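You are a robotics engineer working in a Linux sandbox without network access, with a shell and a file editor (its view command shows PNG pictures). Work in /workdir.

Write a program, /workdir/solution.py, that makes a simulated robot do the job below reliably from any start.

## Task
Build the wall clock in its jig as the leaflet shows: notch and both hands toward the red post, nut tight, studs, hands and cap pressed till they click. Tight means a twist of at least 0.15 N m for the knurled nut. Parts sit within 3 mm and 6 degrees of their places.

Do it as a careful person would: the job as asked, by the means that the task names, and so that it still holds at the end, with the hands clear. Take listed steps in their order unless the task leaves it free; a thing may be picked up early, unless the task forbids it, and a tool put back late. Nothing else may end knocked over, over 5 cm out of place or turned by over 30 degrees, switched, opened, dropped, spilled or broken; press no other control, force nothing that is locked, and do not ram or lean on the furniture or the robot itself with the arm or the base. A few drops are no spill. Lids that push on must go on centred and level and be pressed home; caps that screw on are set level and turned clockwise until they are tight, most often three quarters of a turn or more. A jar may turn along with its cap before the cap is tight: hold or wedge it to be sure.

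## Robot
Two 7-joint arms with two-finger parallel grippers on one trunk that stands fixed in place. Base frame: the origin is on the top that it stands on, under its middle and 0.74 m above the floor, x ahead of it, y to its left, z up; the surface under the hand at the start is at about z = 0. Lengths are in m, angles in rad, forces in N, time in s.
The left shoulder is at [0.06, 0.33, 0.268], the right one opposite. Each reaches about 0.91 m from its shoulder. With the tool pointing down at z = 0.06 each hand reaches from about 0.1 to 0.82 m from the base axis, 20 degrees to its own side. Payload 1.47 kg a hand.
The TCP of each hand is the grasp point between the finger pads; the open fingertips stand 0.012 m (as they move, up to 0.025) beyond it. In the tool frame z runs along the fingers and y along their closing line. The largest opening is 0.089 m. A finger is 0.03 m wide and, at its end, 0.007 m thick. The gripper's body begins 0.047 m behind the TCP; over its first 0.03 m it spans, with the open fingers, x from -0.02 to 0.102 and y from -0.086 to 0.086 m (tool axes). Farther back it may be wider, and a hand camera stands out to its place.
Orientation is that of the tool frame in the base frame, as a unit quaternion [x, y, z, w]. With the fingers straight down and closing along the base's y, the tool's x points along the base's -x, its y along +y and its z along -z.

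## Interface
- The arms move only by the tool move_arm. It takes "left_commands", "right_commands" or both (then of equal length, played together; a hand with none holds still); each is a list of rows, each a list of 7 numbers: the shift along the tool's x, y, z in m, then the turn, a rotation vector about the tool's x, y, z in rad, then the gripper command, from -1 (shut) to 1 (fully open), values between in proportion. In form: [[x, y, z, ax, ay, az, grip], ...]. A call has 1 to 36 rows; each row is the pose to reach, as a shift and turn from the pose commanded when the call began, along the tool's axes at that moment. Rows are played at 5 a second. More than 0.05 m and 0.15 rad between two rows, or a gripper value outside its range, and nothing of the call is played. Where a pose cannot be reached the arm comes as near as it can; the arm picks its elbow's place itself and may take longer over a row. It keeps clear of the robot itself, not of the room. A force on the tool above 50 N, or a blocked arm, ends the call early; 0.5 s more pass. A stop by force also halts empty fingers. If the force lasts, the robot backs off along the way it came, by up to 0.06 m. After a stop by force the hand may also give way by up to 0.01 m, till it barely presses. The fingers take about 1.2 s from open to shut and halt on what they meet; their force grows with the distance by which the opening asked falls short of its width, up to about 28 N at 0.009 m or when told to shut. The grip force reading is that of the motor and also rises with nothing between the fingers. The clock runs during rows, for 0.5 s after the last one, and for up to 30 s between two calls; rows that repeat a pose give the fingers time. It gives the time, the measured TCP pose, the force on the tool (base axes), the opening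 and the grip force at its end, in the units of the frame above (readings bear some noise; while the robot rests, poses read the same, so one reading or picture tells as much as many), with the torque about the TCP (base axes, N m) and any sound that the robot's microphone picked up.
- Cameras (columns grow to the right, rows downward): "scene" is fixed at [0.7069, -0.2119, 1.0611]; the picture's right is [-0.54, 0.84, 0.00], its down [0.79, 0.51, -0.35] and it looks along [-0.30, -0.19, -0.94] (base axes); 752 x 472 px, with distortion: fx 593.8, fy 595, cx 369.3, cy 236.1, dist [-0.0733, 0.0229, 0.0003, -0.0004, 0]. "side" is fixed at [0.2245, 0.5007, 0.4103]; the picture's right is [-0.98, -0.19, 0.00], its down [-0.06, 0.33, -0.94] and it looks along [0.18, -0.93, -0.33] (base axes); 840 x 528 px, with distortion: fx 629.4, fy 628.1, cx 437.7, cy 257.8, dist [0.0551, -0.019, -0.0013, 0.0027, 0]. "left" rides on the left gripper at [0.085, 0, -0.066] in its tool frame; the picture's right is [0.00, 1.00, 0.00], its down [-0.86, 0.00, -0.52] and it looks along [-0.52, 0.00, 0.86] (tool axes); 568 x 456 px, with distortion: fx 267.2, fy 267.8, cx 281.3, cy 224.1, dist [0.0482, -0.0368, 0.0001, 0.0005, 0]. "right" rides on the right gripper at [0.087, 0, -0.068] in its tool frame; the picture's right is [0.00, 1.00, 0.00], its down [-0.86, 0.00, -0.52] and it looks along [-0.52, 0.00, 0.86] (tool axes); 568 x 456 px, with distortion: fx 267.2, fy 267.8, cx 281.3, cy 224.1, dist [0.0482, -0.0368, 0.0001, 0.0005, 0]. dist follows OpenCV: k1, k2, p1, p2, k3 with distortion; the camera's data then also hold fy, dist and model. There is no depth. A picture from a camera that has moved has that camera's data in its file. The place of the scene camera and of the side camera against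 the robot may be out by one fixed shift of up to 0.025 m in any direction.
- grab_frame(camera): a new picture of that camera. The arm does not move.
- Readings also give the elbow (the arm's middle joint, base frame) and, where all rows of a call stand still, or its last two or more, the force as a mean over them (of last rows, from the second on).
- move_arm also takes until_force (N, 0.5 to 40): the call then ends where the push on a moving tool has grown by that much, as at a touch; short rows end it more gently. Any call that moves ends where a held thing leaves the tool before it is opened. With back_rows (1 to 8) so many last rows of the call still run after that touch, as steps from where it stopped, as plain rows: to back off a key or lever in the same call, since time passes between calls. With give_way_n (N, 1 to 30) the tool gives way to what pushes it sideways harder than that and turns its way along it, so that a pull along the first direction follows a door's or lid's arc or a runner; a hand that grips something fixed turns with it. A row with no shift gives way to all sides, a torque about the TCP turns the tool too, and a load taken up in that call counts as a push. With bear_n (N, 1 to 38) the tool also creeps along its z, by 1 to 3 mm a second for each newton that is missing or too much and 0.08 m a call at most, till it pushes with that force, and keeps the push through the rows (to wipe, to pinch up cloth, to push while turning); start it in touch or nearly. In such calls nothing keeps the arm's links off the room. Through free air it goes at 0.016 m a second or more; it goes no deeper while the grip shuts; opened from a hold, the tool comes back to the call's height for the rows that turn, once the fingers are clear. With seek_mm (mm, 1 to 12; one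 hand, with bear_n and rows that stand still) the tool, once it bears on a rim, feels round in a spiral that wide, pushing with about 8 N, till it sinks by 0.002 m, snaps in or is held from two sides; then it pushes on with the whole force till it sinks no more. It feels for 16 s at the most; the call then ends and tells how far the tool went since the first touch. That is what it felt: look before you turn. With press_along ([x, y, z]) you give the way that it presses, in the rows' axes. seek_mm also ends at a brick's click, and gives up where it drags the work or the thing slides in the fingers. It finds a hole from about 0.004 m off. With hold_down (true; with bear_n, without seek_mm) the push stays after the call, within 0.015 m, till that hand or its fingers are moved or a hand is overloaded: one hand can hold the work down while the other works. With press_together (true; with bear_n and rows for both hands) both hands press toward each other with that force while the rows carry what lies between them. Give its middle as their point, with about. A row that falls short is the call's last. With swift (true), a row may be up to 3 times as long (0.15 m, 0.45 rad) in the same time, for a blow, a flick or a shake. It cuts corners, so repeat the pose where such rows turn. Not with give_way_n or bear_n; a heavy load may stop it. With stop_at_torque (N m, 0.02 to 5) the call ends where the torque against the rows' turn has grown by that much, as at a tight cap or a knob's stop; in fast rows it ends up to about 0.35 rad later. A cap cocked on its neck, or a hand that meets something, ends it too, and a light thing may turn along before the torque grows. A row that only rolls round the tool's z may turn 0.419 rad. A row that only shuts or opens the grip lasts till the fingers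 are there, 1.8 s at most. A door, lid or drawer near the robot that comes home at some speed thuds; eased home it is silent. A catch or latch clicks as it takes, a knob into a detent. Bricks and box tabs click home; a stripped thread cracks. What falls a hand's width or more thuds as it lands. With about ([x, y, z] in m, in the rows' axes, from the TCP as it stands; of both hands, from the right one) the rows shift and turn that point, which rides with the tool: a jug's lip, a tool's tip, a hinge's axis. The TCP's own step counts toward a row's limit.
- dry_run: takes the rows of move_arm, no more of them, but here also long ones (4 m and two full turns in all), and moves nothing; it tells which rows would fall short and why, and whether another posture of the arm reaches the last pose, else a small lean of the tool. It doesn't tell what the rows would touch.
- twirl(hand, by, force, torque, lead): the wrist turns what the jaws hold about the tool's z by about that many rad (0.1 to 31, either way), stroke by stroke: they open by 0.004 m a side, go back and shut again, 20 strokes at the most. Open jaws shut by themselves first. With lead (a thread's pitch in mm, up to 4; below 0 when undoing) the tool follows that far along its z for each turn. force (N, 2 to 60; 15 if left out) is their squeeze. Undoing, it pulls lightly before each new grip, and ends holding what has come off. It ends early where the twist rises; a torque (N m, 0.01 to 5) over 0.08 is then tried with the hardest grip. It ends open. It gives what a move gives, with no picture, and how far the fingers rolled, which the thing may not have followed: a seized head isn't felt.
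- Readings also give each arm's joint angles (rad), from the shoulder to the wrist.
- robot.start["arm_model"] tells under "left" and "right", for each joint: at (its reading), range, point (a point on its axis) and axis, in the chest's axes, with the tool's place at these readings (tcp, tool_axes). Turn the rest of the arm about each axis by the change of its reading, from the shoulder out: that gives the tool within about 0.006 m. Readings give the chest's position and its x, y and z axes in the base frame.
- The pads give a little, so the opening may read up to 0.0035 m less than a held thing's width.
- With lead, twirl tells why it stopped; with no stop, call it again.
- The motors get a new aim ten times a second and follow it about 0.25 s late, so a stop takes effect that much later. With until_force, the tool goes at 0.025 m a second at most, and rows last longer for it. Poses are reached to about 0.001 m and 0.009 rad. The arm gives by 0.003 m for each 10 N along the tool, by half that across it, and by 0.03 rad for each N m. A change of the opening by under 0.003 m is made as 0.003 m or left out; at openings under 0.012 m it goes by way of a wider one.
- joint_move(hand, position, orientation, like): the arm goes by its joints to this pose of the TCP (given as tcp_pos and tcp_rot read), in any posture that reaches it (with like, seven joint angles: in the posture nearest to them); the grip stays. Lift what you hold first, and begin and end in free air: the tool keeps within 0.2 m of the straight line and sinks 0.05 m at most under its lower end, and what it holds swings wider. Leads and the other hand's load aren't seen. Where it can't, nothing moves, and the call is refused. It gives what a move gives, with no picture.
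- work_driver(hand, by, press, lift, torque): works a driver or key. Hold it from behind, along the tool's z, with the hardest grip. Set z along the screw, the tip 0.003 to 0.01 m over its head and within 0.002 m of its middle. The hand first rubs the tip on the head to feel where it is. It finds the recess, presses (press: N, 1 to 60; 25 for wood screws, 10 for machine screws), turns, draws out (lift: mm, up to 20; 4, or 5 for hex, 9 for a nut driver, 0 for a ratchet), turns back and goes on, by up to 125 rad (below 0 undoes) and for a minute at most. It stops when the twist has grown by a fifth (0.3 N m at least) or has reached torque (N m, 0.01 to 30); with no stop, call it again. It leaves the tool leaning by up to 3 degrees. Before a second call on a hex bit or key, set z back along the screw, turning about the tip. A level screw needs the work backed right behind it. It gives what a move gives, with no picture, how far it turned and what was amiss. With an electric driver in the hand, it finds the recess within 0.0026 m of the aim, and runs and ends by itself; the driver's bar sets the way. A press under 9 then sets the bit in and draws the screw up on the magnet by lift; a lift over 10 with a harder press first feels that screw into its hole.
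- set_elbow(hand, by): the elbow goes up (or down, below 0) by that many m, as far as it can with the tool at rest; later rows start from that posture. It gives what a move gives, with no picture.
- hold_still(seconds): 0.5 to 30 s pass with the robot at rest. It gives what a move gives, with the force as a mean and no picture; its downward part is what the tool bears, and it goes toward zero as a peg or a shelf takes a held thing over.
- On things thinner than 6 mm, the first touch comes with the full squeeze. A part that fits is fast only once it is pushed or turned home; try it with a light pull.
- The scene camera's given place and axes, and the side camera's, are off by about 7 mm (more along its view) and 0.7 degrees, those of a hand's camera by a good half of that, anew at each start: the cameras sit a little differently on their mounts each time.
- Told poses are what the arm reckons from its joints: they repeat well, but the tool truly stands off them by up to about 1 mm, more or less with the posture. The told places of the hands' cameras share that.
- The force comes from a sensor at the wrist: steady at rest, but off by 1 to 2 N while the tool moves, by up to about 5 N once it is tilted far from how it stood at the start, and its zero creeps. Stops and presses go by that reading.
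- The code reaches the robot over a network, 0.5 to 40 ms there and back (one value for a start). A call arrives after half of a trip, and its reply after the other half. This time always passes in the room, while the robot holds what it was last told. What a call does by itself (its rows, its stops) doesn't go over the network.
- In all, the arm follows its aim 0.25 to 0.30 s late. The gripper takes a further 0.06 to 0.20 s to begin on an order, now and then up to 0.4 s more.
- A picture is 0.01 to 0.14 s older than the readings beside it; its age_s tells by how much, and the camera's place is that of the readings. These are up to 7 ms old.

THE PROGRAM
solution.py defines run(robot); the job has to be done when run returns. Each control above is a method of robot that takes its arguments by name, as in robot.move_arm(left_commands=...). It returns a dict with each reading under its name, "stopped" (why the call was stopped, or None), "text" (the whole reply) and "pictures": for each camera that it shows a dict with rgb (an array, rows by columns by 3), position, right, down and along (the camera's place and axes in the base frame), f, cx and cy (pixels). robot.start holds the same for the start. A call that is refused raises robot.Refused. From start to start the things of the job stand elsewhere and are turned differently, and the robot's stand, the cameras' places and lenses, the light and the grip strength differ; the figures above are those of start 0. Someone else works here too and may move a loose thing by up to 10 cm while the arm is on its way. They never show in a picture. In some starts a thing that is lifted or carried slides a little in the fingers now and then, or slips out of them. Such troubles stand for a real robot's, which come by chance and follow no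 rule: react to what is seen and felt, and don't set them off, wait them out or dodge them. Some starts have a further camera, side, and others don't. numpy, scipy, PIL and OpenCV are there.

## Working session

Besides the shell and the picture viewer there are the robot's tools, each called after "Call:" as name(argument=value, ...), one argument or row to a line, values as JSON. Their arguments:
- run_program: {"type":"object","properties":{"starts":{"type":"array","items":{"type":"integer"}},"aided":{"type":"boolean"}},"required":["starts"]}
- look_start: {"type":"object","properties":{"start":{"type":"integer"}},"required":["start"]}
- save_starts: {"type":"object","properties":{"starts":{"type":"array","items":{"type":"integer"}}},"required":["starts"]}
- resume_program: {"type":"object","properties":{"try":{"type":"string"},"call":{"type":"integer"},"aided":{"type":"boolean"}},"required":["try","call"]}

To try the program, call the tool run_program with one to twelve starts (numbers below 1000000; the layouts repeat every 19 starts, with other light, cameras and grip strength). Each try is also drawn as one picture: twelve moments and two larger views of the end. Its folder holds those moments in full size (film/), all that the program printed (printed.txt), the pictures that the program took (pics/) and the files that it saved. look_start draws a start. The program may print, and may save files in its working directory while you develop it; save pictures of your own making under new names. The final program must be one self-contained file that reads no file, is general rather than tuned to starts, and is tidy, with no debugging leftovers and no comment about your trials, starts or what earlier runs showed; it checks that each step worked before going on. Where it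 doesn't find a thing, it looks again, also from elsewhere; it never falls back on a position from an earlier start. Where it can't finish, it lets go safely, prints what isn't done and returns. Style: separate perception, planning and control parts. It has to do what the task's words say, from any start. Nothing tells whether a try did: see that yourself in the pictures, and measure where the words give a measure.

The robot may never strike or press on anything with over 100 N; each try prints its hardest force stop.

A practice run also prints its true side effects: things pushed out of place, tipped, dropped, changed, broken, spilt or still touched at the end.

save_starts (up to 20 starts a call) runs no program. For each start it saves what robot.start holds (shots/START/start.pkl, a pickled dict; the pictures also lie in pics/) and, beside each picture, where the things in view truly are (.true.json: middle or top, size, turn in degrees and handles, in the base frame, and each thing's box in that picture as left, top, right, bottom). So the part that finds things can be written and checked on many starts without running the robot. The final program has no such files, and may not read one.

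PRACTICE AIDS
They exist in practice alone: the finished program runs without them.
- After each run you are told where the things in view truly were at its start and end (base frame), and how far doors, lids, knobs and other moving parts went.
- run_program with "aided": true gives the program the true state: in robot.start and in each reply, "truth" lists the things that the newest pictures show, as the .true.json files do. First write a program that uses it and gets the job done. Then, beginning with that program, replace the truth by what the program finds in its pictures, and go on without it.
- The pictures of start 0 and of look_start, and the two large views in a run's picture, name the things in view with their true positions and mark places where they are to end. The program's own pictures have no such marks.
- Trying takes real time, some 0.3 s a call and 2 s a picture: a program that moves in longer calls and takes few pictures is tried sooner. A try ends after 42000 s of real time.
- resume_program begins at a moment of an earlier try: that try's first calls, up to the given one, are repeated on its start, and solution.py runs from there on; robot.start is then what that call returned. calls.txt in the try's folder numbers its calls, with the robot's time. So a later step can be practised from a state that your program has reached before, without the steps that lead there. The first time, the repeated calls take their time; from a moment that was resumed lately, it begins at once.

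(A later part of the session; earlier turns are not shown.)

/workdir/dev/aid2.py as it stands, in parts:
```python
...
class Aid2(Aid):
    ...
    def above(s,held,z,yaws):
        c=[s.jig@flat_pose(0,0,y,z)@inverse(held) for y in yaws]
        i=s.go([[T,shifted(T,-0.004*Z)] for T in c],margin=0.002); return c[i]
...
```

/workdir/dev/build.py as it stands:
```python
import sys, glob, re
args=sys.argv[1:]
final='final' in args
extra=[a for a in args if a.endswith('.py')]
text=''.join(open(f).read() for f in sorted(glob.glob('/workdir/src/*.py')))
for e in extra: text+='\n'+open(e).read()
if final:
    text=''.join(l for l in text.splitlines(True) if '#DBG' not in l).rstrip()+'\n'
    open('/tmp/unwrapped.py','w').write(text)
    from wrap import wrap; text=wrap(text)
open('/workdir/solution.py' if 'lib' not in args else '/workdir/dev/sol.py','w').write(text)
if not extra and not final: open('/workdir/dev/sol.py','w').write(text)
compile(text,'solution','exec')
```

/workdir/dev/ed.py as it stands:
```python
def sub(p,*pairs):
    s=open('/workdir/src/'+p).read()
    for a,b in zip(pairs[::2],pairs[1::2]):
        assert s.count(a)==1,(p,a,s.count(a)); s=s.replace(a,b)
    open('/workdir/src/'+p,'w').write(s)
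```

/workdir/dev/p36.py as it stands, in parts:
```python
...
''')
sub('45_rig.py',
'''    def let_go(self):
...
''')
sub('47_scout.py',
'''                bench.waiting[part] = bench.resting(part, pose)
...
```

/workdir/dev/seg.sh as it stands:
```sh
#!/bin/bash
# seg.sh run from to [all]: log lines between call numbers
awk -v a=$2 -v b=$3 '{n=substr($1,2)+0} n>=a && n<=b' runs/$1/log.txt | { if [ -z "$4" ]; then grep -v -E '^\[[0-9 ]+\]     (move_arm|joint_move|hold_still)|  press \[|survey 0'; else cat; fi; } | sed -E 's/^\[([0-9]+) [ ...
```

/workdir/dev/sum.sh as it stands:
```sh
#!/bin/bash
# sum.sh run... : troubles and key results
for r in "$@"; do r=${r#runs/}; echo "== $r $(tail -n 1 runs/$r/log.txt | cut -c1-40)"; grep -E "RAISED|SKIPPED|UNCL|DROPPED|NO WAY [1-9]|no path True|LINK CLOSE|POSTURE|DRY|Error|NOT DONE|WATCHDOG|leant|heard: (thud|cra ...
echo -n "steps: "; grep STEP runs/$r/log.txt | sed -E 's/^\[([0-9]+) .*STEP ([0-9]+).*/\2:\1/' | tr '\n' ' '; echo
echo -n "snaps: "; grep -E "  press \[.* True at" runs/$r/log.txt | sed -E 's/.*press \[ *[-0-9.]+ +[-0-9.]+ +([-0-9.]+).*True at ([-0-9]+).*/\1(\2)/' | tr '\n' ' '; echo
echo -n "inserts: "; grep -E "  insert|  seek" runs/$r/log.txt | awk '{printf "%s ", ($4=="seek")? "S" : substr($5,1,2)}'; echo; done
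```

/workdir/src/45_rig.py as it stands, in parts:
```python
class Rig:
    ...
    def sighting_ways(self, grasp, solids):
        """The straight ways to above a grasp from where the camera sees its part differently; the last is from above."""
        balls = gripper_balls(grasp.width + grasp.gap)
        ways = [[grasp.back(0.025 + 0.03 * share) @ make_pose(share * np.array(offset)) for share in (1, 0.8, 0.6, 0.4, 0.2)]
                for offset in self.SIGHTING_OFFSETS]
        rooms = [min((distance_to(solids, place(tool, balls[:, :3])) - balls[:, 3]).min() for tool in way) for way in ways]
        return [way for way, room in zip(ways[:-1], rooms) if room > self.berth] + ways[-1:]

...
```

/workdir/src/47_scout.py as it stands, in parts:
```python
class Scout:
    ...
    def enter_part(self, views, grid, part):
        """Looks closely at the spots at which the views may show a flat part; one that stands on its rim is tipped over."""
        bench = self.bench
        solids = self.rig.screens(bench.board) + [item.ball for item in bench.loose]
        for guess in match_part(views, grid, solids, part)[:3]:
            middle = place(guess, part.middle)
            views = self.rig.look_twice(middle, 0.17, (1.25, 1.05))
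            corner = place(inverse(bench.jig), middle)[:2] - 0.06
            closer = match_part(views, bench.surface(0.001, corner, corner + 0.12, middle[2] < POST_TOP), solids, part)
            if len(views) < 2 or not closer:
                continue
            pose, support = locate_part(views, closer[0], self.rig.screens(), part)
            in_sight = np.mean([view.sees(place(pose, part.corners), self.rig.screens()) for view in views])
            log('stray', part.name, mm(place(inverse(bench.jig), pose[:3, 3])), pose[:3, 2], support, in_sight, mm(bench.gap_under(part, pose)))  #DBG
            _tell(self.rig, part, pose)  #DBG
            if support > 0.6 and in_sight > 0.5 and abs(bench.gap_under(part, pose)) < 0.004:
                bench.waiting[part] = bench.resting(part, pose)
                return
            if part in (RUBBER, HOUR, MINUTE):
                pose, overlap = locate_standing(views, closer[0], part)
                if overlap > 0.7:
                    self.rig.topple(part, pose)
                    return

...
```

Call:
run_program(
  starts=[211,212,214,215,216,217,218,220,222,224,225,226],
)

```text
start 211: the program ran to its end; ended at 1446 s after 904 calls; force stops 0; side effects: none; picture: runs/055_start211/film.png
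truly, at the start (base frame, m): steel hanger middle [0.134, 0.032, 0.023], turned 132.0 degrees; rubber washer middle [0.269, 0.155, 0.024], turned -138.0 degrees; poured clock face middle [0.401, 0.435, 0.043], turned -130.0 degrees; brass washer middle [0.231, 0.12, 0.023], turned -138.0 degrees; knurled nut middle [0.258, 0.331, 0.005], turned -144.0 degrees; hour stud middle [0.424, 0.337, 0.006], turned 133.0 degrees; hour stud middle [0.366, 0.06, 0.006], turned 159.0 degrees; hour stud middle [0.184, -0.103, 0.006], turned 81.0 degrees; hour stud middle [0.177, 0.287, 0.006], turned 67.0 degrees; short hour hand middle [0.288, 0.095, 0.026], turned 132.0 degrees; long minute hand middle [0.199, 0.014, 0.026], turned 132.0 degrees; white cap middle [0.459, 0.296, 0.006], turned 39.0 degrees; clock movement middle [0.357, 0.251, 0.075], turned -135.0 degrees; drying stand middle [0.402, 0.435, 0.02], turned -130.0 degrees; leaflet middle [0.567, 0.048, 0.133], turned -136.0 degrees; parts board middle [0.199, 0.084, 0.011], turned -138.0 degrees
truly, at the end (base frame, m): steel hanger middle [0.372, 0.237, 0.062], turned -136.0 degrees; rubber washer middle [0.357, 0.252, 0.064], turned -103.0 degrees; poured clock face middle [0.357, 0.251, 0.068], turned -135.0 degrees; brass washer middle [0.357, 0.251, 0.072], turned -106.0 degrees; knurled nut middle [0.357, 0.251, 0.078], turned 67.0 degrees; hour stud middle [0.3, 0.195, 0.074], turned -161.0 degrees; hour stud middle [0.3, 0.308, 0.074], turned 56.0 degrees; hour stud middle [0.413, 0.308, 0.074], turned -98.0 degrees; hour stud middle [0.414, 0.195, 0.074], turned -107.0 degrees; short hour hand middle [0.369, 0.24, 0.089], turned -134.0 degrees; long minute hand middle [0.376, 0.233, 0.096], turned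 -135.0 degrees; white cap middle [0.357, 0.251, 0.106], turned 24.0 degrees; clock movement middle [0.357, 0.251, 0.075], turned -135.0 degrees; drying stand middle [0.402, 0.435, 0.02], turned -130.0 degrees; parts board middle [0.199, 0.084, 0.011], turned -138.0 degrees; leaflet middle [0.567, 0.048, 0.133], turned -136.0 degrees

start 212: the program ran to its end; ended at 1271 s after 809 calls; force stops 0; side effects: none; picture: runs/055_start212/film.png
truly, at the start (base frame, m): steel hanger middle [0.217, 0.189, 0.023], turned 135.0 degrees; rubber washer middle [0.346, 0.318, 0.024], turned -135.0 degrees; poured clock face middle [0.686, 0.567, 0.043], turned -132.0 degrees; brass washer middle [0.31, 0.282, 0.023], turned -135.0 degrees; knurled nut middle [0.377, 0.059, 0.005], turned -84.0 degrees; hour stud middle [0.351, 0.484, 0.006], turned 160.0 degrees; hour stud middle [0.294, 0.098, 0.006], turned 28.0 degrees; hour stud middle [0.163, 0.356, 0.006], turned -148.0 degrees; hour stud middle [0.34, 0.421, 0.006], turned -33.0 degrees; short hour hand middle [0.368, 0.259, 0.026], turned 135.0 degrees; long minute hand middle [0.283, 0.174, 0.026], turned 135.0 degrees; white cap middle [0.437, 0.222, 0.006], turned 162.0 degrees; clock movement middle [0.463, 0.428, 0.075], turned -135.0 degrees; parts board middle [0.279, 0.244, 0.011], turned -135.0 degrees; leaflet middle [0.674, 0.19, 0.133], turned -145.0 degrees
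truly, at the end (base frame, m): steel hanger middle [0.477, 0.414, 0.062], turned -135.0 degrees; poured clock face middle [0.463, 0.429, 0.068], turned -135.0 degrees; knurled nut middle [0.463, 0.429, 0.078], turned -54.0 degrees; hour stud middle [0.406, 0.485, 0.074], turned 171.0 degrees; hour stud middle [0.519, 0.485, 0.074], turned 105.0 degrees; hour stud middle [0.406, 0.372, 0.074], turned 77.0 degrees; hour stud middle [0.52, 0.372, 0.074], turned 118.0 degrees; short hour hand middle [0.475, 0.417, 0.089], turned -135.0 degrees; long minute hand middle [0.482, 0.41, 0.096], turned -135.0 degrees; white cap middle [0.463, 0.429, 0.106], turned 177.0 degrees; clock movement middle [0.463, 0.429, 0.075], turned -135.0 degrees; parts board middle [0.279, 0.244, 0.011], turned -135.0 degrees; drying stand middle [0.686, 0.567, 0.02], turned -132.0 degrees; leaflet middle [0.674, 0.19, 0.133], turned -145.0 degrees

start 214: the program ran to its end; ended at 1352 s after 862 calls; force stops 0; side effects: none; picture: runs/055_start214/film.png
truly, at the start (base frame, m): steel hanger middle [0.338, -0.178, 0.023], turned 42.0 degrees; rubber washer middle [0.461, -0.314, 0.024], turned 132.0 degrees; poured clock face middle [0.716, -0.539, 0.043], turned 171.0 degrees; brass washer middle [0.426, -0.276, 0.023], turned 132.0 degrees; knurled nut middle [0.589, -0.248, 0.005], turned 95.0 degrees; hour stud middle [0.581, -0.336, 0.006], turned 40.0 degrees; hour stud middle [0.423, -0.032, 0.006], turned -125.0 degrees; hour stud middle [0.292, -0.32, 0.006], turned 85.0 degrees; hour stud middle [0.215, -0.295, 0.006], turned 170.0 degrees; short hour hand middle [0.401, -0.333, 0.026], turned 42.0 degrees; long minute hand middle [0.32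, -0.243, 0.026], turned 42.0 degrees; white cap middle [0.322, -0.447, 0.006], turned 115.0 degrees; leaflet middle [0.258, -0.564, 0.133], turned 135.0 degrees; clock movement middle [0.534, -0.428, 0.075], turned 135.0 degrees; parts board middle [0.39, -0.243, 0.011], turned 132.0 degrees
truly, at the end (base frame, m): steel hanger middle [0.518, -0.443, 0.062], turned 134.0 degrees; rubber washer middle [0.534, -0.428, 0.064], turned 105.0 degrees; poured clock face middle [0.534, -0.428, 0.068], turned 135.0 degrees; brass washer middle [0.533, -0.427, 0.072], turned 104.0 degrees; knurled nut middle [0.533, -0.428, 0.078], turned 64.0 degrees; hour stud middle [0.477, -0.485, 0.074], turned 86.0 degrees; hour stud middle [0.59, -0.485, 0.074], turned 101.0 degrees; hour stud middle [0.59, -0.372, 0.074], turned 98.0 degrees; hour stud middle [0.477, -0.371, 0.074], turned -166.0 degrees; short hour hand middle [0.521, -0.439, 0.089], turned 135.0 degrees; long minute hand middle [0.514, -0.447, 0.096], turned 135.0 degrees; white cap middle [0.533, -0.428, 0.106], turned 130.0 degrees; clock movement middle [0.533, -0.428, 0.075], turned 135.0 degrees; parts board middle [0.39, -0.243, 0.011], turned 132.0 degrees; leaflet middle [0.258, -0.564, 0.133], turned 135.0 degrees; drying stand middle [0.716, -0.539, 0.02], turned 171.0 degrees

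start 215: the program ran to its end; ended at 1212 s after 773 calls; force stops 0; side effects: none; picture: runs/055_start215/film.png
truly, at the start (base frame, m): steel hanger middle [0.263, 0.256, 0.023], turned 135.0 degrees; rubber washer middle [0.392, 0.386, 0.024], turned -135.0 degrees; poured clock face middle [0.692, 0.645, 0.043], turned -164.0 degrees; brass washer middle [0.355, 0.349, 0.023], turned -135.0 degrees; knurled nut middle [0.38, 0.611, 0.005], turned -144.0 degrees; hour stud middle [0.5, 0.283, 0.006], turned 110.0 degrees; hour stud middle [0.156, 0.504, 0.006], turned 134.0 degrees; hour stud middle [0.24, 0.451, 0.006], turned -35.0 degrees; hour stud middle [0.352, 0.043, 0.006], turned 66.0 degrees; short hour hand middle [0.414, 0.327, 0.026], turned 135.0 degrees; long minute hand middle [0.33, 0.242, 0.026], turned 135.0 degrees; white cap middle [0.173, 0.462, 0.006], turned 51.0 degrees; clock movement middle [0.498, 0.463, 0.075], turned -135.0 degrees; parts board middle [0.325, 0.311, 0.011], turned -135.0 degrees; drying stand middle [0.692, 0.645, 0.02], turned -164.0 degrees
truly, at the end (base frame, m): steel hanger middle [0.513, 0.448, 0.062], turned -135.0 degrees; rubber washer middle [0.498, 0.463, 0.064], turned -135.0 degrees; poured clock face middle [0.498, 0.464, 0.068], turned -135.0 degrees; brass washer middle [0.498, 0.463, 0.072], turned -137.0 degrees; knurled nut middle [0.498, 0.463, 0.078], turned -175.0 degrees; hour stud middle [0.442, 0.52, 0.074], turned -89.0 degrees; hour stud middle [0.441, 0.407, 0.074], turned -90.0 degrees; hour stud middle [0.555, 0.52, 0.074], turned -93.0 degrees; hour stud middle [0.554, 0.407, 0.074], turned -89.0 degrees; short hour hand middle [0.51, 0.451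, 0.089], turned -135.0 degrees; long minute hand middle [0.517, 0.444, 0.096], turned -135.0 degrees; white cap middle [0.498, 0.463, 0.106], turned -9.0 degrees; clock movement middle [0.498, 0.463, 0.075], turned -135.0 degrees; parts board middle [0.325, 0.311, 0.011], turned -135.0 degrees; drying stand middle [0.692, 0.645, 0.02], turned -164.0 degrees; leaflet middle [0.728, 0.239, 0.133], turned -131.0 degrees

start 216: the program ran to its end; ended at 1485 s after 961 calls; force stops 0; side effects: none; picture: runs/055_start216/film.png
truly, at the start (base frame, m): steel hanger middle [0.205, 0.104, 0.023], turned 134.0 degrees; rubber washer middle [0.336, 0.232, 0.024], turned -136.0 degrees; poured clock face middle [0.505, 0.537, 0.043], turned -166.0 degrees; brass washer middle [0.298, 0.195, 0.023], turned -136.0 degrees; knurled nut middle [0.26, -0.014, 0.005], turned -105.0 degrees; hour stud middle [0.131, 0.217, 0.006], turned 160.0 degrees; hour stud middle [0.372, 0.307, 0.016], turned -104.0 degrees; hour stud middle [0.072, 0.043, 0.006], turned -67.0 degrees; hour stud middle [0.069, 0.088, 0.006], turned -66.0 degrees; short hour hand middle [0.357, 0.173, 0.026], turned 134.0 degrees; long minute hand middle [0.271, 0.089, 0.026], turned 134.0 degrees; white cap middle [0.28, 0.349, 0.006], turned -16.0 degrees; clock movement middle [0.428, 0.322, 0.075], turned -135.0 degrees; parts board middle [0.268, 0.158, 0.011], turned -136.0 degrees; leaflet middle [0.613, 0.092, 0.133], turned -142.0 degrees
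truly, at the end (base frame, m): steel hanger middle [0.442, 0.307, 0.062], turned -135.0 degrees; rubber washer middle [0.427, 0.322, 0.064], turned -105.0 degrees; poured clock face middle [0.427, 0.322, 0.068], turned -135.0 degrees; brass washer middle [0.427, 0.322, 0.072], turned -106.0 degrees; knurled nut middle [0.427, 0.322, 0.078], turned -79.0 degrees; hour stud middle [0.483, 0.265, 0.074], turned -108.0 degrees; hour stud middle [0.484, 0.378, 0.074], turned 64.0 degrees; hour stud middle [0.37, 0.266, 0.074], turned 137.0 degrees; hour stud middle [0.37, 0.379, 0.074], turned 49.0 degrees; short hour hand middle [0.439, 0.31, 0.089], turned -133.0 degrees; long minute hand middle [0.446, 0.303, 0.096], turned -135.0 degrees; white cap middle [0.427, 0.322, 0.106], turned -151.0 degrees; clock movement middle [0.427, 0.322, 0.075], turned -135.0 degrees; drying stand middle [0.505, 0.537, 0.02], turned -166.0 degrees; parts board middle [0.268, 0.158, 0.011], turned -136.0 degrees; leaflet middle [0.613, 0.092, 0.133], turned -142.0 degrees

start 217: the program ran to its end; ended at 1545 s after 1013 calls; force stops 0; side effects: none; picture: runs/055_start217/film.png
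truly, at the start (base frame, m): steel hanger middle [0.247, -0.15, 0.023], turned 44.0 degrees; rubber washer middle [0.374, -0.282, 0.024], turned 134.0 degrees; poured clock face middle [0.705, -0.591, 0.043], turned 164.0 degrees; brass washer middle [0.338, -0.245, 0.023], turned 134.0 degrees; knurled nut middle [0.386, -0.487, 0.005], turned -50.0 degrees; hour stud middle [0.33, -0.008, 0.006], turned -160.0 degrees; hour stud middle [0.55, -0.127, 0.006], turned 176.0 degrees; hour stud middle [0.464, -0.273, 0.006], turned -153.0 degrees; hour stud middle [0.315, -0.444, 0.006], turned 32.0 degrees; short hour hand middle [0.315, -0.302, 0.026], turned 44.0 degrees; long minute hand middle [0.232, -0.216, 0.026], turned 44.0 degrees; white cap middle [0.292, -0.198, 0.02], turned -23.0 degrees; leaflet middle [0.232, -0.573, 0.133], turned 132.0 degrees; parts board middle [0.301, -0.213, 0.011], turned 134.0 degrees; clock movement middle [0.499, -0.392, 0.075], turned 135.0 degrees
truly, at the end (base frame, m): steel hanger middle [0.483, -0.408, 0.062], turned 134.0 degrees; rubber washer middle [0.499, -0.393, 0.064], turned 105.0 degrees; poured clock face middle [0.499, -0.393, 0.068], turned 135.0 degrees; brass washer middle [0.498, -0.393, 0.072], turned 103.0 degrees; knurled nut middle [0.498, -0.393, 0.078], turned -54.0 degrees; hour stud middle [0.555, -0.45, 0.074], turned 86.0 degrees; hour stud middle [0.442, -0.45, 0.074], turned 85.0 degrees; hour stud middle [0.442, -0.337, 0.074], turned 121.0 degrees; hour stud middle [0.556, -0.337, 0.074], turned 92.0 degrees; short hour hand middle [0.487, -0.405, 0.089], turned 135.0 degrees; long minute hand middle [0.481, -0.412, 0.096], turned 137.0 degrees; white cap middle [0.498, -0.393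, 0.106], turned -44.0 degrees; clock movement middle [0.498, -0.393, 0.075], turned 135.0 degrees; leaflet middle [0.232, -0.573, 0.133], turned 132.0 degrees; drying stand middle [0.705, -0.591, 0.02], turned 164.0 degrees; parts board middle [0.301, -0.21, 0.011], turned 134.0 degrees

start 218: the program ran to its end; ended at 1368 s after 844 calls; force stops 0; side effects: none; picture: runs/055_start218/film.png
truly, at the start (base frame, m): steel hanger middle [0.252, 0.154, 0.023], turned 135.0 degrees; rubber washer middle [0.382, 0.283, 0.024], turned -135.0 degrees; poured clock face middle [0.648, 0.531, 0.043], turned -147.0 degrees; brass washer middle [0.345, 0.246, 0.023], turned -135.0 degrees; knurled nut middle [0.4, 0.068, 0.005], turned -65.0 degrees; hour stud middle [0.199, 0.371, 0.006], turned -149.0 degrees; hour stud middle [0.39, 0.459, 0.006], turned -170.0 degrees; hour stud middle [0.173, 0.094, 0.006], turned -155.0 degrees; hour stud middle [0.591, 0.254, 0.006], turned 99.0 degrees; short hour hand middle [0.403, 0.224, 0.026], turned 135.0 degrees; long minute hand middle [0.318, 0.139, 0.026], turned 135.0 degrees; white cap middle [0.468, 0.109, 0.006], turned -77.0 degrees; leaflet middle [0.64, 0.091, 0.133], turned -135.0 degrees; parts board middle [0.315, 0.209, 0.011], turned -135.0 degrees; clock movement middle [0.498, 0.393, 0.075], turned -135.0 degrees; drying stand middle [0.648, 0.531, 0.02], turned -147.0 degrees
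truly, at the end (base frame, m): steel hanger middle [0.513, 0.377, 0.062], turned -135.0 degrees; rubber washer middle [0.498, 0.393, 0.064], turned -135.0 degrees; poured clock face middle [0.498, 0.393, 0.068], turned -135.0 degrees; brass washer middle [0.498, 0.392, 0.072], turned -106.0 degrees; knurled nut middle [0.498, 0.393, 0.078], turned -39.0 degrees; hour stud middle [0.442, 0.45, 0.074], turned 133.0 degrees; hour stud middle [0.554, 0.336, 0.074], turned 4.0 degrees; hour stud middle [0.555, 0.45, 0.074], turned 150.0 degrees; hour stud middle [0.441, 0.337, 0.074], turned 131.0 degrees; short hour hand middle [0.509, 0.381, 0.089], turned -135.0 degrees; long minute hand middle [0.517, 0.374, 0.096], turned -135.0 degrees; white cap middle [0.498, 0.393, 0.106], turned -33.0 degrees; clock movement middle [0.498, 0.393, 0.075], turned -135.0 degrees; drying stand middle [0.648, 0.531, 0.02], turned -147.0 degrees; parts board middle [0.315, 0.209, 0.011], turned -135.0 degrees; leaflet middle [0.64, 0.091, 0.133], turned -135.0 degrees

start 220: the program ran to its end; ended at 1311 s after 830 calls; force stops 0; side effects: none; picture: runs/055_start220/film.png
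truly, at the start (base frame, m): steel hanger middle [0.139, 0.2, 0.023], turned 131.0 degrees; rubber washer middle [0.278, 0.319, 0.024], turned -139.0 degrees; poured clock face middle [0.587, 0.592, 0.043], turned -113.0 degrees; brass washer middle [0.239, 0.285, 0.023], turned -139.0 degrees; knurled nut middle [0.566, 0.334, 0.005], turned -67.0 degrees; hour stud middle [0.036, 0.135, 0.006], turned -98.0 degrees; hour stud middle [0.32, 0.063, 0.006], turned 173.0 degrees; hour stud middle [0.482, 0.204, 0.006], turned -30.0 degrees; hour stud middle [0.384, 0.212, 0.006], turned 172.0 degrees; short hour hand middle [0.295, 0.259, 0.026], turned 131.0 degrees; long minute hand middle [0.204, 0.18, 0.026], turned 131.0 degrees; white cap middle [0.288, 0.479, 0.006], turned 161.0 degrees; leaflet middle [0.574, 0.118, 0.133], turned -136.0 degrees; clock movement middle [0.428, 0.393, 0.075], turned -135.0 degrees; parts board middle [0.206, 0.25, 0.011], turned -139.0 degrees; drying stand middle [0.587, 0.592, 0.02], turned -113.0 degrees
truly, at the end (base frame, m): steel hanger middle [0.442, 0.378, 0.062], turned -135.0 degrees; rubber washer middle [0.427, 0.393, 0.064], turned -15.0 degrees; poured clock face middle [0.426, 0.393, 0.068], turned -135.0 degrees; brass washer middle [0.427, 0.393, 0.072], turned 15.0 degrees; knurled nut middle [0.427, 0.393, 0.078], turned -73.0 degrees; hour stud middle [0.483, 0.336, 0.074], turned 124.0 degrees; hour stud middle [0.37, 0.336, 0.074], turned 98.0 degrees; hour stud middle [0.483, 0.45, 0.074], turned 84.0 degrees; hour stud middle [0.369, 0.449, 0.074], turned 105.0 degrees; short hour hand middle [0.439, 0.381, 0.089], turned -135.0 degrees; long minute hand middle [0.446, 0.374, 0.096], turned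 -135.0 degrees; white cap middle [0.427, 0.393, 0.106], turned 146.0 degrees; clock movement middle [0.427, 0.393, 0.075], turned -135.0 degrees; drying stand middle [0.587, 0.592, 0.02], turned -113.0 degrees; leaflet middle [0.574, 0.118, 0.133], turned -136.0 degrees; parts board middle [0.206, 0.25, 0.011], turned -139.0 degrees

start 222: the program ran to its end; ended at 1418 s after 863 calls; force stops 0; side effects: none; picture: runs/055_start222/film.png
truly, at the start (base frame, m): steel hanger middle [0.147, 0.015, 0.023], turned 129.0 degrees; rubber washer middle [0.289, 0.13, 0.024], turned -141.0 degrees; poured clock face middle [0.47, 0.443, 0.043], turned -129.0 degrees; brass washer middle [0.249, 0.097, 0.023], turned -141.0 degrees; knurled nut middle [0.4, 0.213, 0.015], turned 147.0 degrees; hour stud middle [0.297, 0.402, 0.006], turned 173.0 degrees; hour stud middle [0.261, 0.304, 0.006], turned 56.0 degrees; hour stud middle [0.375, 0.125, 0.008], turned -119.0 degrees; hour stud middle [0.106, -0.12, 0.006], turned -22.0 degrees; short hour hand middle [0.305, 0.069, 0.026], turned 129.0 degrees; long minute hand middle [0.211, -0.006, 0.026], turned 129.0 degrees; white cap middle [0.414, 0.256, 0.016], turned -124.0 degrees; drying stand middle [0.47, 0.443, 0.02], turned -129.0 degrees; leaflet middle [0.549, 0.028, 0.133], turned -132.0 degrees; clock movement middle [0.357, 0.251, 0.075], turned -135.0 degrees; parts board middle [0.215, 0.063, 0.011], turned -141.0 degrees
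truly, at the end (base frame, m): steel hanger middle [0.372, 0.235, 0.062], turned -135.0 degrees; rubber washer middle [0.357, 0.25, 0.064], turned -129.0 degrees; poured clock face middle [0.357, 0.251, 0.068], turned -135.0 degrees; brass washer middle [0.356, 0.251, 0.072], turned -104.0 degrees; knurled nut middle [0.357, 0.251, 0.078], turned 157.0 degrees; hour stud middle [0.414, 0.194, 0.074], turned 62.0 degrees; hour stud middle [0.414, 0.307, 0.074], turned 23.0 degrees; hour stud middle [0.3, 0.194, 0.074], turned 62.0 degrees; hour stud middle [0.3, 0.307, 0.074], turned 35.0 degrees; short hour hand middle [0.368, 0.239, 0.089], turned -135.0 degrees; long minute hand middle [0.375, 0.232, 0.096], turned -135.0 degrees; white cap middle [0.357, 0.251, 0.106], turned -129.0 degrees; clock movement middle [0.357, 0.251, 0.075], turned -135.0 degrees; drying stand middle [0.47, 0.443, 0.02], turned -129.0 degrees; parts board middle [0.215, 0.063, 0.011], turned -141.0 degrees; leaflet middle [0.549, 0.028, 0.133], turned -132.0 degrees

start 224: the program ran to its end; ended at 1488 s after 939 calls; force stops 0; side effects: none; picture: runs/055_start224/film.png
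truly, at the start (base frame, m): steel hanger middle [0.237, -0.195, 0.023], turned 38.0 degrees; rubber washer middle [0.349, -0.339, 0.024], turned 128.0 degrees; poured clock face middle [0.673, -0.604, 0.043], turned 100.0 degrees; brass washer middle [0.317, -0.298, 0.023], turned 128.0 degrees; knurled nut middle [0.182, -0.339, 0.005], turned -138.0 degrees; hour stud middle [0.432, -0.343, 0.006], turned 112.0 degrees; hour stud middle [0.473, -0.53, 0.006], turned -35.0 degrees; hour stud middle [0.466, -0.08, 0.006], turned 55.0 degrees; hour stud middle [0.527, -0.224, 0.006], turned -79.0 degrees; short hour hand middle [0.288, -0.354, 0.026], turned 38.0 degrees; long minute hand middle [0.214, -0.259, 0.026], turned 38.0 degrees; white cap middle [0.289, -0.276, 0.02], turned 179.0 degrees; clock movement middle [0.463, -0.428, 0.075], turned 135.0 degrees; leaflet middle [0.374, -0.705, 0.133], turned 128.0 degrees; parts board middle [0.284, -0.264, 0.011], turned 128.0 degrees; drying stand middle [0.673, -0.604, 0.02], turned 100.0 degrees
truly, at the end (base frame, m): steel hanger middle [0.448, -0.442, 0.062], turned 135.0 degrees; rubber washer middle [0.463, -0.427, 0.064], turned 105.0 degrees; poured clock face middle [0.464, -0.428, 0.068], turned 135.0 degrees; brass washer middle [0.463, -0.428, 0.072], turned 104.0 degrees; knurled nut middle [0.463, -0.427, 0.078], turned -172.0 degrees; hour stud middle [0.407, -0.371, 0.074], turned 86.0 degrees; hour stud middle [0.52, -0.371, 0.074], turned 71.0 degrees; hour stud middle [0.52, -0.484, 0.074], turned 73.0 degrees; hour stud middle [0.407, -0.484, 0.074], turned 70.0 degrees; short hour hand middle [0.451, -0.438, 0.089], turned 133.0 degrees; long minute hand middle [0.444, -0.446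, 0.096], turned 135.0 degrees; white cap middle [0.463, -0.427, 0.106], turned 119.0 degrees; clock movement middle [0.463, -0.427, 0.075], turned 135.0 degrees; leaflet middle [0.374, -0.705, 0.133], turned 128.0 degrees; drying stand middle [0.673, -0.604, 0.02], turned 100.0 degrees; parts board middle [0.284, -0.264, 0.011], turned 128.0 degrees

start 225: the program ran to its end; ended at 1303 s after 812 calls; force stops 0; side effects: none; picture: runs/055_start225/film.png
truly, at the start (base frame, m): steel hanger middle [0.228, 0.187, 0.023], turned 139.0 degrees; rubber washer middle [0.348, 0.325, 0.024], turned -131.0 degrees; poured clock face middle [0.593, 0.708, 0.043], turned -114.0 degrees; brass washer middle [0.314, 0.286, 0.023], turned -131.0 degrees; knurled nut middle [0.384, 0.518, 0.005], turned -153.0 degrees; hour stud middle [0.395, 0.363, 0.006], turned 67.0 degrees; hour stud middle [0.405, 0.436, 0.006], turned 112.0 degrees; hour stud middle [0.237, 0.432, 0.006], turned -22.0 degrees; hour stud middle [0.429, 0.135, 0.006], turned 62.0 degrees; short hour hand middle [0.373, 0.268, 0.026], turned 139.0 degrees; long minute hand middle [0.295, 0.177, 0.026], turned 139.0 degrees; white cap middle [0.17, 0.365, 0.006], turned -127.0 degrees; clock movement middle [0.498, 0.463, 0.075], turned -135.0 degrees; drying stand middle [0.593, 0.708, 0.02], turned -114.0 degrees; parts board middle [0.286, 0.246, 0.011], turned -131.0 degrees
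truly, at the end (base frame, m): steel hanger middle [0.512, 0.448, 0.062], turned -136.0 degrees; rubber washer middle [0.498, 0.464, 0.064], turned -111.0 degrees; poured clock face middle [0.498, 0.464, 0.069], turned -136.0 degrees; brass washer middle [0.498, 0.464, 0.072], turned -107.0 degrees; knurled nut middle [0.498, 0.463, 0.078], turned -180.0 degrees; hour stud middle [0.441, 0.408, 0.074], turned -77.0 degrees; hour stud middle [0.555, 0.52, 0.074], turned 67.0 degrees; hour stud middle [0.554, 0.407, 0.074], turned -91.0 degrees; hour stud middle [0.442, 0.521, 0.074], turned -90.0 degrees; short hour hand middle [0.509, 0.452, 0.089], turned -135.0 degrees; long minute hand middle [0.516, 0.445, 0.096], turned -135.0 degrees; white cap middle [0.498, 0.463, 0.106], turned -158.0 degrees; clock movement middle [0.498, 0.463, 0.075], turned -135.0 degrees; drying stand middle [0.593, 0.708, 0.02], turned -114.0 degrees; parts board middle [0.286, 0.246, 0.011], turned -131.0 degrees; leaflet middle [0.759, 0.27, 0.133], turned -143.0 degrees

start 226: the program ran to its end; ended at 1429 s after 939 calls; force stops 0; side effects: none; picture: runs/055_start226/film.png
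truly, at the start (base frame, m): steel hanger middle [0.189, -0.146, 0.023], turned 45.0 degrees; rubber washer middle [0.318, -0.276, 0.024], turned 135.0 degrees; poured clock face middle [0.645, -0.452, 0.043], turned 171.0 degrees; brass washer middle [0.281, -0.239, 0.023], turned 135.0 degrees; knurled nut middle [0.218, -0.308, 0.012], turned -19.0 degrees; hour stud middle [0.524, -0.327, 0.006], turned -161.0 degrees; hour stud middle [0.382, -0.458, 0.016], turned 86.0 degrees; hour stud middle [0.113, -0.25, 0.006], turned 24.0 degrees; hour stud middle [0.472, -0.128, 0.006], turned 107.0 degrees; short hour hand middle [0.259, -0.297, 0.026], turned 45.0 degrees; long minute hand middle [0.174, -0.212, 0.026], turned 45.0 degrees; white cap middle [0.364, -0.029, 0.006], turned 36.0 degrees; clock movement middle [0.428, -0.392, 0.075], turned 135.0 degrees; leaflet middle [0.22, -0.601, 0.133], turned 133.0 degrees; drying stand middle [0.645, -0.452, 0.02], turned 171.0 degrees; parts board middle [0.244, -0.209, 0.011], turned 135.0 degrees
truly, at the end (base frame, m): steel hanger middle [0.413, -0.407, 0.062], turned -44.0 degrees; rubber washer middle [0.428, -0.393, 0.064], turned 99.0 degrees; poured clock face middle [0.428, -0.393, 0.068], turned 135.0 degrees; brass washer middle [0.428, -0.393, 0.072], turned 128.0 degrees; knurled nut middle [0.427, -0.392, 0.078], turned 0.0 degrees; hour stud middle [0.484, -0.45, 0.074], turned 70.0 degrees; hour stud middle [0.371, -0.336, 0.074], turned 71.0 degrees; hour stud middle [0.484, -0.337, 0.074], turned 51.0 degrees; hour stud middle [0.371, -0.449, 0.074], turned 81.0 degrees; short hour hand middle [0.416, -0.404, 0.089], turned 136.0 degrees; long minute hand middle [0.409, -0.411, 0.096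], turned 135.0 degrees; white cap middle [0.427, -0.392, 0.106], turned -26.0 degrees; clock movement middle [0.427, -0.392, 0.075], turned 135.0 degrees; parts board middle [0.244, -0.209, 0.011], turned 135.0 degrees; drying stand middle [0.645, -0.452, 0.02], turned 171.0 degrees; leaflet middle [0.22, -0.601, 0.133], turned 133.0 degrees
```

```bash
cd /workdir; bash dev/sum.sh runs/055* | grep -v "^steps\|^snaps\|^inserts" | cut -c1-150; cat runs/055*/printed.txt | head
```

```text
== 055_start211 [903 1446 2047] END
93 POSTURE differs 0.270 [-0.162 0.026 0.262 2.503 0.213 0.545 2.019]
129 RAISED the fingers cannot get at a stud
137 RAISED the fingers cannot get at a stud
144 RAISED the fingers cannot get at a stud
151 RAISED the fingers cannot get at a stud
158 RAISED the fingers cannot get at a stud
166 RAISED the fingers cannot get at a stud
355 NO WAY 36 0
358 NO WAY 18 0
384 RAISED the stud turned in the fingers
640 NO WAY 12 0
771 RAISED the hour hand has moved
== 055_start212 [808 1271 2026] END
244 POSTURE differs 0.250 [-0.038 -0.007 0.295 2.353 -0.239 0.859 -1.196]
502 NO WAY 35 0
506 NO WAY 18 0
== 055_start214 [861 1352 1854] END
81 RAISED the nut slipped out of the fingers
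83 DROPPED nut at [-165.69 -88.87 35.33]
552 POSTURE differs 0.786 [-0.082 -0.271 -0.017 2.777 0.204 1.215 0.218]
553 RAISED the stud slipped out of the fingers
554 DROPPED stud at [ 125.19 -298.32 65.1 ]
560 NO WAY 12 0
== 055_start215 [772 1212 1860] END
267 POSTURE differs 0.307 [ 0.44 0.042 0.309 2.478 -0.206 0.532 -2.22 ]
270 POSTURE differs 0.289 [ 0.468 0.038 0.29 2.449 -0.229 0.695 -1.187]
== 055_start216 [960 1485 2112] END
290 NO WAY 36 0
293 NO WAY 18 0
525 NO WAY 9 0
557 POSTURE differs 0.257 [ 0.607 0.045 0.412 2.417 -1.244 -0.237 -1.583]
== 055_start217 [1012 1545 2180] END
114 LINK CLOSE 2.69 solid 5 ball 5 [ 0.752 -0.473 0.01 2.962 0.014 0.654 1.56 ]
115 LINK CLOSE -12.53 solid 5 ball 5 [ 0.75 -0.527 0.014 2.944 0.014 0.726 1.56 ]
638 RAISED the hour hand slipped out of the fingers
639 LINK CLOSE -11.42 solid 5 ball 5 [ 0.051 -0.653 0.009 2.827 0.007 0.967 0.86 ]
639 DROPPED hour hand at [ 66.96 -177.04 57.85]
640 LINK CLOSE -11.03 solid 5 ball 5 [ 0.051 -0.651 0.009 2.827 0.007 0.967 0.86 ]
641 LINK CLOSE -11.03 solid 5 ball 5 [ 0.051 -0.651 0.009 2.827 0.007 0.967 0.86 ]
727 joint_move p [ 584.9 -323.8 290. ] OFF [-109.6 -12.98 -138.64] 2.069 F [1.5 1.2 0.3] w 0.0 heard: thud | stopped (right hand):
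727 POSTURE differs 1.097 [-0.374 -0.218 0.454 2.328 -0.808 0.478 1.122]
728 RAISED the minute hand slipped out of the fingers
728 DROPPED minute hand at [-114.5 28.73 273.22]
843 RAISED the minute hand did not go on
892 RAISED the minute hand has moved
== 055_start218 [843 1368 1885] END
102 RAISED the stud has moved
304 POSTURE differs 0.317 [ 0.185 0.019 -0.321 2.244 -0.01 0.895 -0.916]
423 NO WAY 18 0
817 POSTURE differs 0.250 [ 0.105 0.005 -0.246 2.265 0.007 0.867 -0.93 ]
== 055_start220 [829 1311 1952] END
61 POSTURE differs 0.521 [-0.389 -0.005 0.393 2.73 0.644 1.477 -2.875]
== 055_start222 [862 1418 2046] END
== 055_start224 [938 1488 2122] END
129 POSTURE differs 0.266 [-0.182 0.019 -0.262 2.133 -0.122 1.07 -0.906]
320 NO WAY 36 0
323 NO WAY 18 0
== 055_start225 [811 1303 1951] END
591 POSTURE differs 0.264 [ 0.098 -0.009 0.264 2.496 0.161 0.749 0.761]
729 NO WAY 36 0
732 NO WAY 18 0
== 055_start226 [938 1429 1871] END
67 NO WAY 13 0
149 joint_move p [337.4 -65.3 162.6] OFF [-13.86 -48.11 -1.32] 0.282 F [-0.6 -0.8 1.1] w 0.0 heard: thud | stopped (right hand): t
150 RAISED the hanger slipped out of the fingers
150 DROPPED hanger at [-166.53 -279.51 136.42]
195 RAISED the hanger slipped out of the fingers
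196 DROPPED hanger at [-194.98 -265. 33.73]
539 POSTURE differs 0.261 [ 0.147 -0.033 0.26 2.517 0.175 0.745 0.799]
705 NO WAY 36 0
709 NO WAY 18 0
```

```bash
cd /workdir && W=150 bash dev/seg.sh 055_start217 729 935 | grep -v "shaft\|match\|fits" | sed -E 's/(in hand.*\]) \[.*/\1/' | head -42; echo; W=150 bash dev/seg.sh 055_start211 100 260 | grep -E "inspect|RAISED|STEP|held|relocate" | head -30
```

```text
758 stray minute hand [-109.83 22.96 0.38] [ 0.008 -0.004 1. ] 0.954 1.0 -0.11
759 sighting ways 1
767 part minute hand [-0.55 -0.03 0.2 ] 0.024 0.970 lean 0.0 cost 0.329 0.054
769 take: touched False short 0.02
771 held [-10.8 -0.07 25.82] 14.1
778 in hand minute hand [-0.012 -0.542 9.667]
783 insert minute hand offset [-0.02 0.09] 0.21 stop 107.18 True
784 seek [-2.48 -0.71] 101.13
793 insert minute hand offset [ 0.66 -0.41] 0.1 stop 107.56 True
794 seek [-2.49 -0.54] 100.76
798 insert minute hand offset [-0.79 -0.54] 0.1 stop 106.56 True
799 seek [-2.41 -0.43] 100.99
803 insert minute hand offset [-0.7 0.82] 0.21 stop 106.74 True
804 seek [-2.44 0.39] 100.93
814 insert minute hand offset [0.5 0.83] 0.1 stop 107.6 True
815 seek [-2.37 -0.33] 100.87
819 insert minute hand offset [-0.06 -1.27] 0.1 stop 106.71 True
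820 seek [-2.33 -0.67] 100.85
828 insert minute hand offset [1.37 0. ] -0.05 stop 107.85 True
829 seek [-3.3 -0.03] 100.59
833 insert minute hand offset [-1.32 -0.04] -0.05 stop 106.52 True
834 seek [-2.63 0.74] 100.65
840 insert minute hand offset [ 0.85 -1.33] -0.05 stop 107.32 True
841 seek [-3.25 0.87] 101.77
843 RAISED the minute hand did not go on
843 TROUBLE the minute hand did not go on 
844 no path False
853 sighting ways 1
860 part minute hand [ 1.93 1.77 -0.72] 3.538 0.298 lean 0.0 cost 0.335 0.105
875 board [ 13.25 -265.98 0. ] -1.111 0.872
892 stray minute hand [-112.96 25.31 1.3 ] [-0.000 -0.014 0.999] 0.987 1.0 1.14
892 RAISED the minute hand has moved
892 TROUBLE the minute hand has moved 
894 sighting ways 3
901 part minute hand [-0.56 0.4 0.46] 0.144 0.954 lean 0.0 cost 0.329 0.066
905 take: touched False short -0.18
907 held [-10.53 0.81 25.25] 14.1
914 in hand minute hand [-0.021 -4.857 2.485]
918 insert minute hand offset [ 0.21 -0.19] 0.09 stop 106.34 True
919 seek [-1.58 -0.29] 97.17
921 in hand minute hand [ 0.015 -4.558 -0.388]
929 seated minute hand [-0.56 -0.33 2.21] [-0. 4.759 -3.524] 0.697

100 inspect cap 2 [0.36 0.54 0.92] [-0. 0. 1.] 0.046
109 relocate [0.75 0.13 0.63] [ 0. 0. -0.] 0.092
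114 held [ 0.17 -0.3 24.98] 12.7
129 inspect stud 2 [ 0.26 -0.02 -0.43] [-0.617 0.784 -0.052] 0.097
129 RAISED the fingers cannot get at a stud
137 inspect stud 2 [ 0.36 -0.12 0.25] [-0.621 0.781 -0.052] 0.091
137 RAISED the fingers cannot get at a stud
144 inspect stud 2 [-0.3 -0.02 -0.06] [-0.649 0.759 -0.047] 0.088
144 RAISED the fingers cannot get at a stud
151 inspect stud 2 [-0.24 -0.3 0.51] [-0.655 0.753 -0.051] 0.083
151 RAISED the fingers cannot get at a stud
158 inspect stud 2 [ 0.1 0.25 -0.56] [-0.653 0.755 -0.047] 0.095
158 RAISED the fingers cannot get at a stud
166 inspect stud 2 [ 0.12 -0.08 0.38] [-0.664 0.746 -0.045] 0.089
166 RAISED the fingers cannot get at a stud
167 STEP 2 measuring the shaft
173 STEP 3 the hanger
187 held [20.65 0.54 22.16] 20.0
202 STEP 4 the rubber washer
217 held [ 0.05 0.05 22.89] 19.2
236 STEP 5 the clock face
255 held face [ 0. -0.83 0. ] -0.332 0.820 at [ -0.41 -0.22 121.54]
```

```bash
cd /workdir/dev && python3 - <<'EOF'
from ed import sub
sub('45_rig.py','"""The straight ways to above a grasp from where the camera sees its part differently; the last is from above."""','"""Straight ways to above a grasp from where its part looks different; the last comes from above."""')
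sub('47_scout.py','"""Looks closely at the spots at which the views may show a flat part; one that stands on its rim is tipped over."""','"""Looks closely where the views may show a flat part; if it stands on its rim, it is tipped over."""')
EOF
cd ..; python3 dev/build.py final && python3 dev/lint.py solution.py | grep -v WORD; cp solution.py dev/final_2.py; python3 dev/build.py; grep -h "held face" runs/0[45]*/log.txt | sed -E 's/.*held face //; s/ at .*//; s/ +/ /g; s/([0-9]\.[0-9]{2})[0-9]+/\1/g' | tr '\n' ';' | cut -c1-1300; rm -rf runs/055*/pics runs/038* runs/039* runs/04[6-9]* runs/05[013]*
```

```text
[ 0.69 -1.4 0. ] -0.79 0.91;[ 0.72 0.8 -0. ] -0.02 0.88;[ 0.8 -0.24 -0. ] -0.35 0.86;[-0.35 -0.48 -0. ] -0.15 0.90;[0.62 1.4 0. ] 0.96 0.76;[-0.06 0.1 0. ] 0.02 0.94;[-0.67 0.5 -0. ] -0.20 0.95;[ 0.27 -1.47 -0. ] -0.21 0.85;[ 0.54 -0.82 0. ] -0.14 0.82;[-0.01 1.41 -0. ] 0.30 0.85;[ 0.22 0.85 -0. ] 0.02 0.84;[ 0.35 0.87 -0. ] -0.28 0.81;[0.43 0.94 0. ] 0.05 0.91;[-0.02 0.74 -0. ] 0.28 0.95;[ 2.52 0.96 -0. ] 0.21 0.88;[3.17 1.64 0. ] 1.79 0.89;[ 0.42 -0.57 -0. ] 0.07 0.80;[ 0. -0.83 0. ] -0.33 0.82;[0.37 0.34 0. ] -0.07 0.58;[ 1.27 -0.13 -0. ] 0.01 0.76;[-2.18 0.14 -0. ] -0.27 0.82;[ 2.38 0.12 -0. ] 0.12 0.96;[-0.25 -0.65 -0. ] -0.17 0.78;[ 1.45 0.04 -0. ] -0.30 0.83;[ 0.69 0.81 -0. ] 0.43 0.88;[ 0.4 0.07 -0. ] 0.19 0.86;[-0.43 0.6 -0. ] -0.14 0.90;[ 0.63 -0.09 0. ] -0.25 0.82;[ 0.02 -0.22 -0. ] 0.26 0.96;
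```

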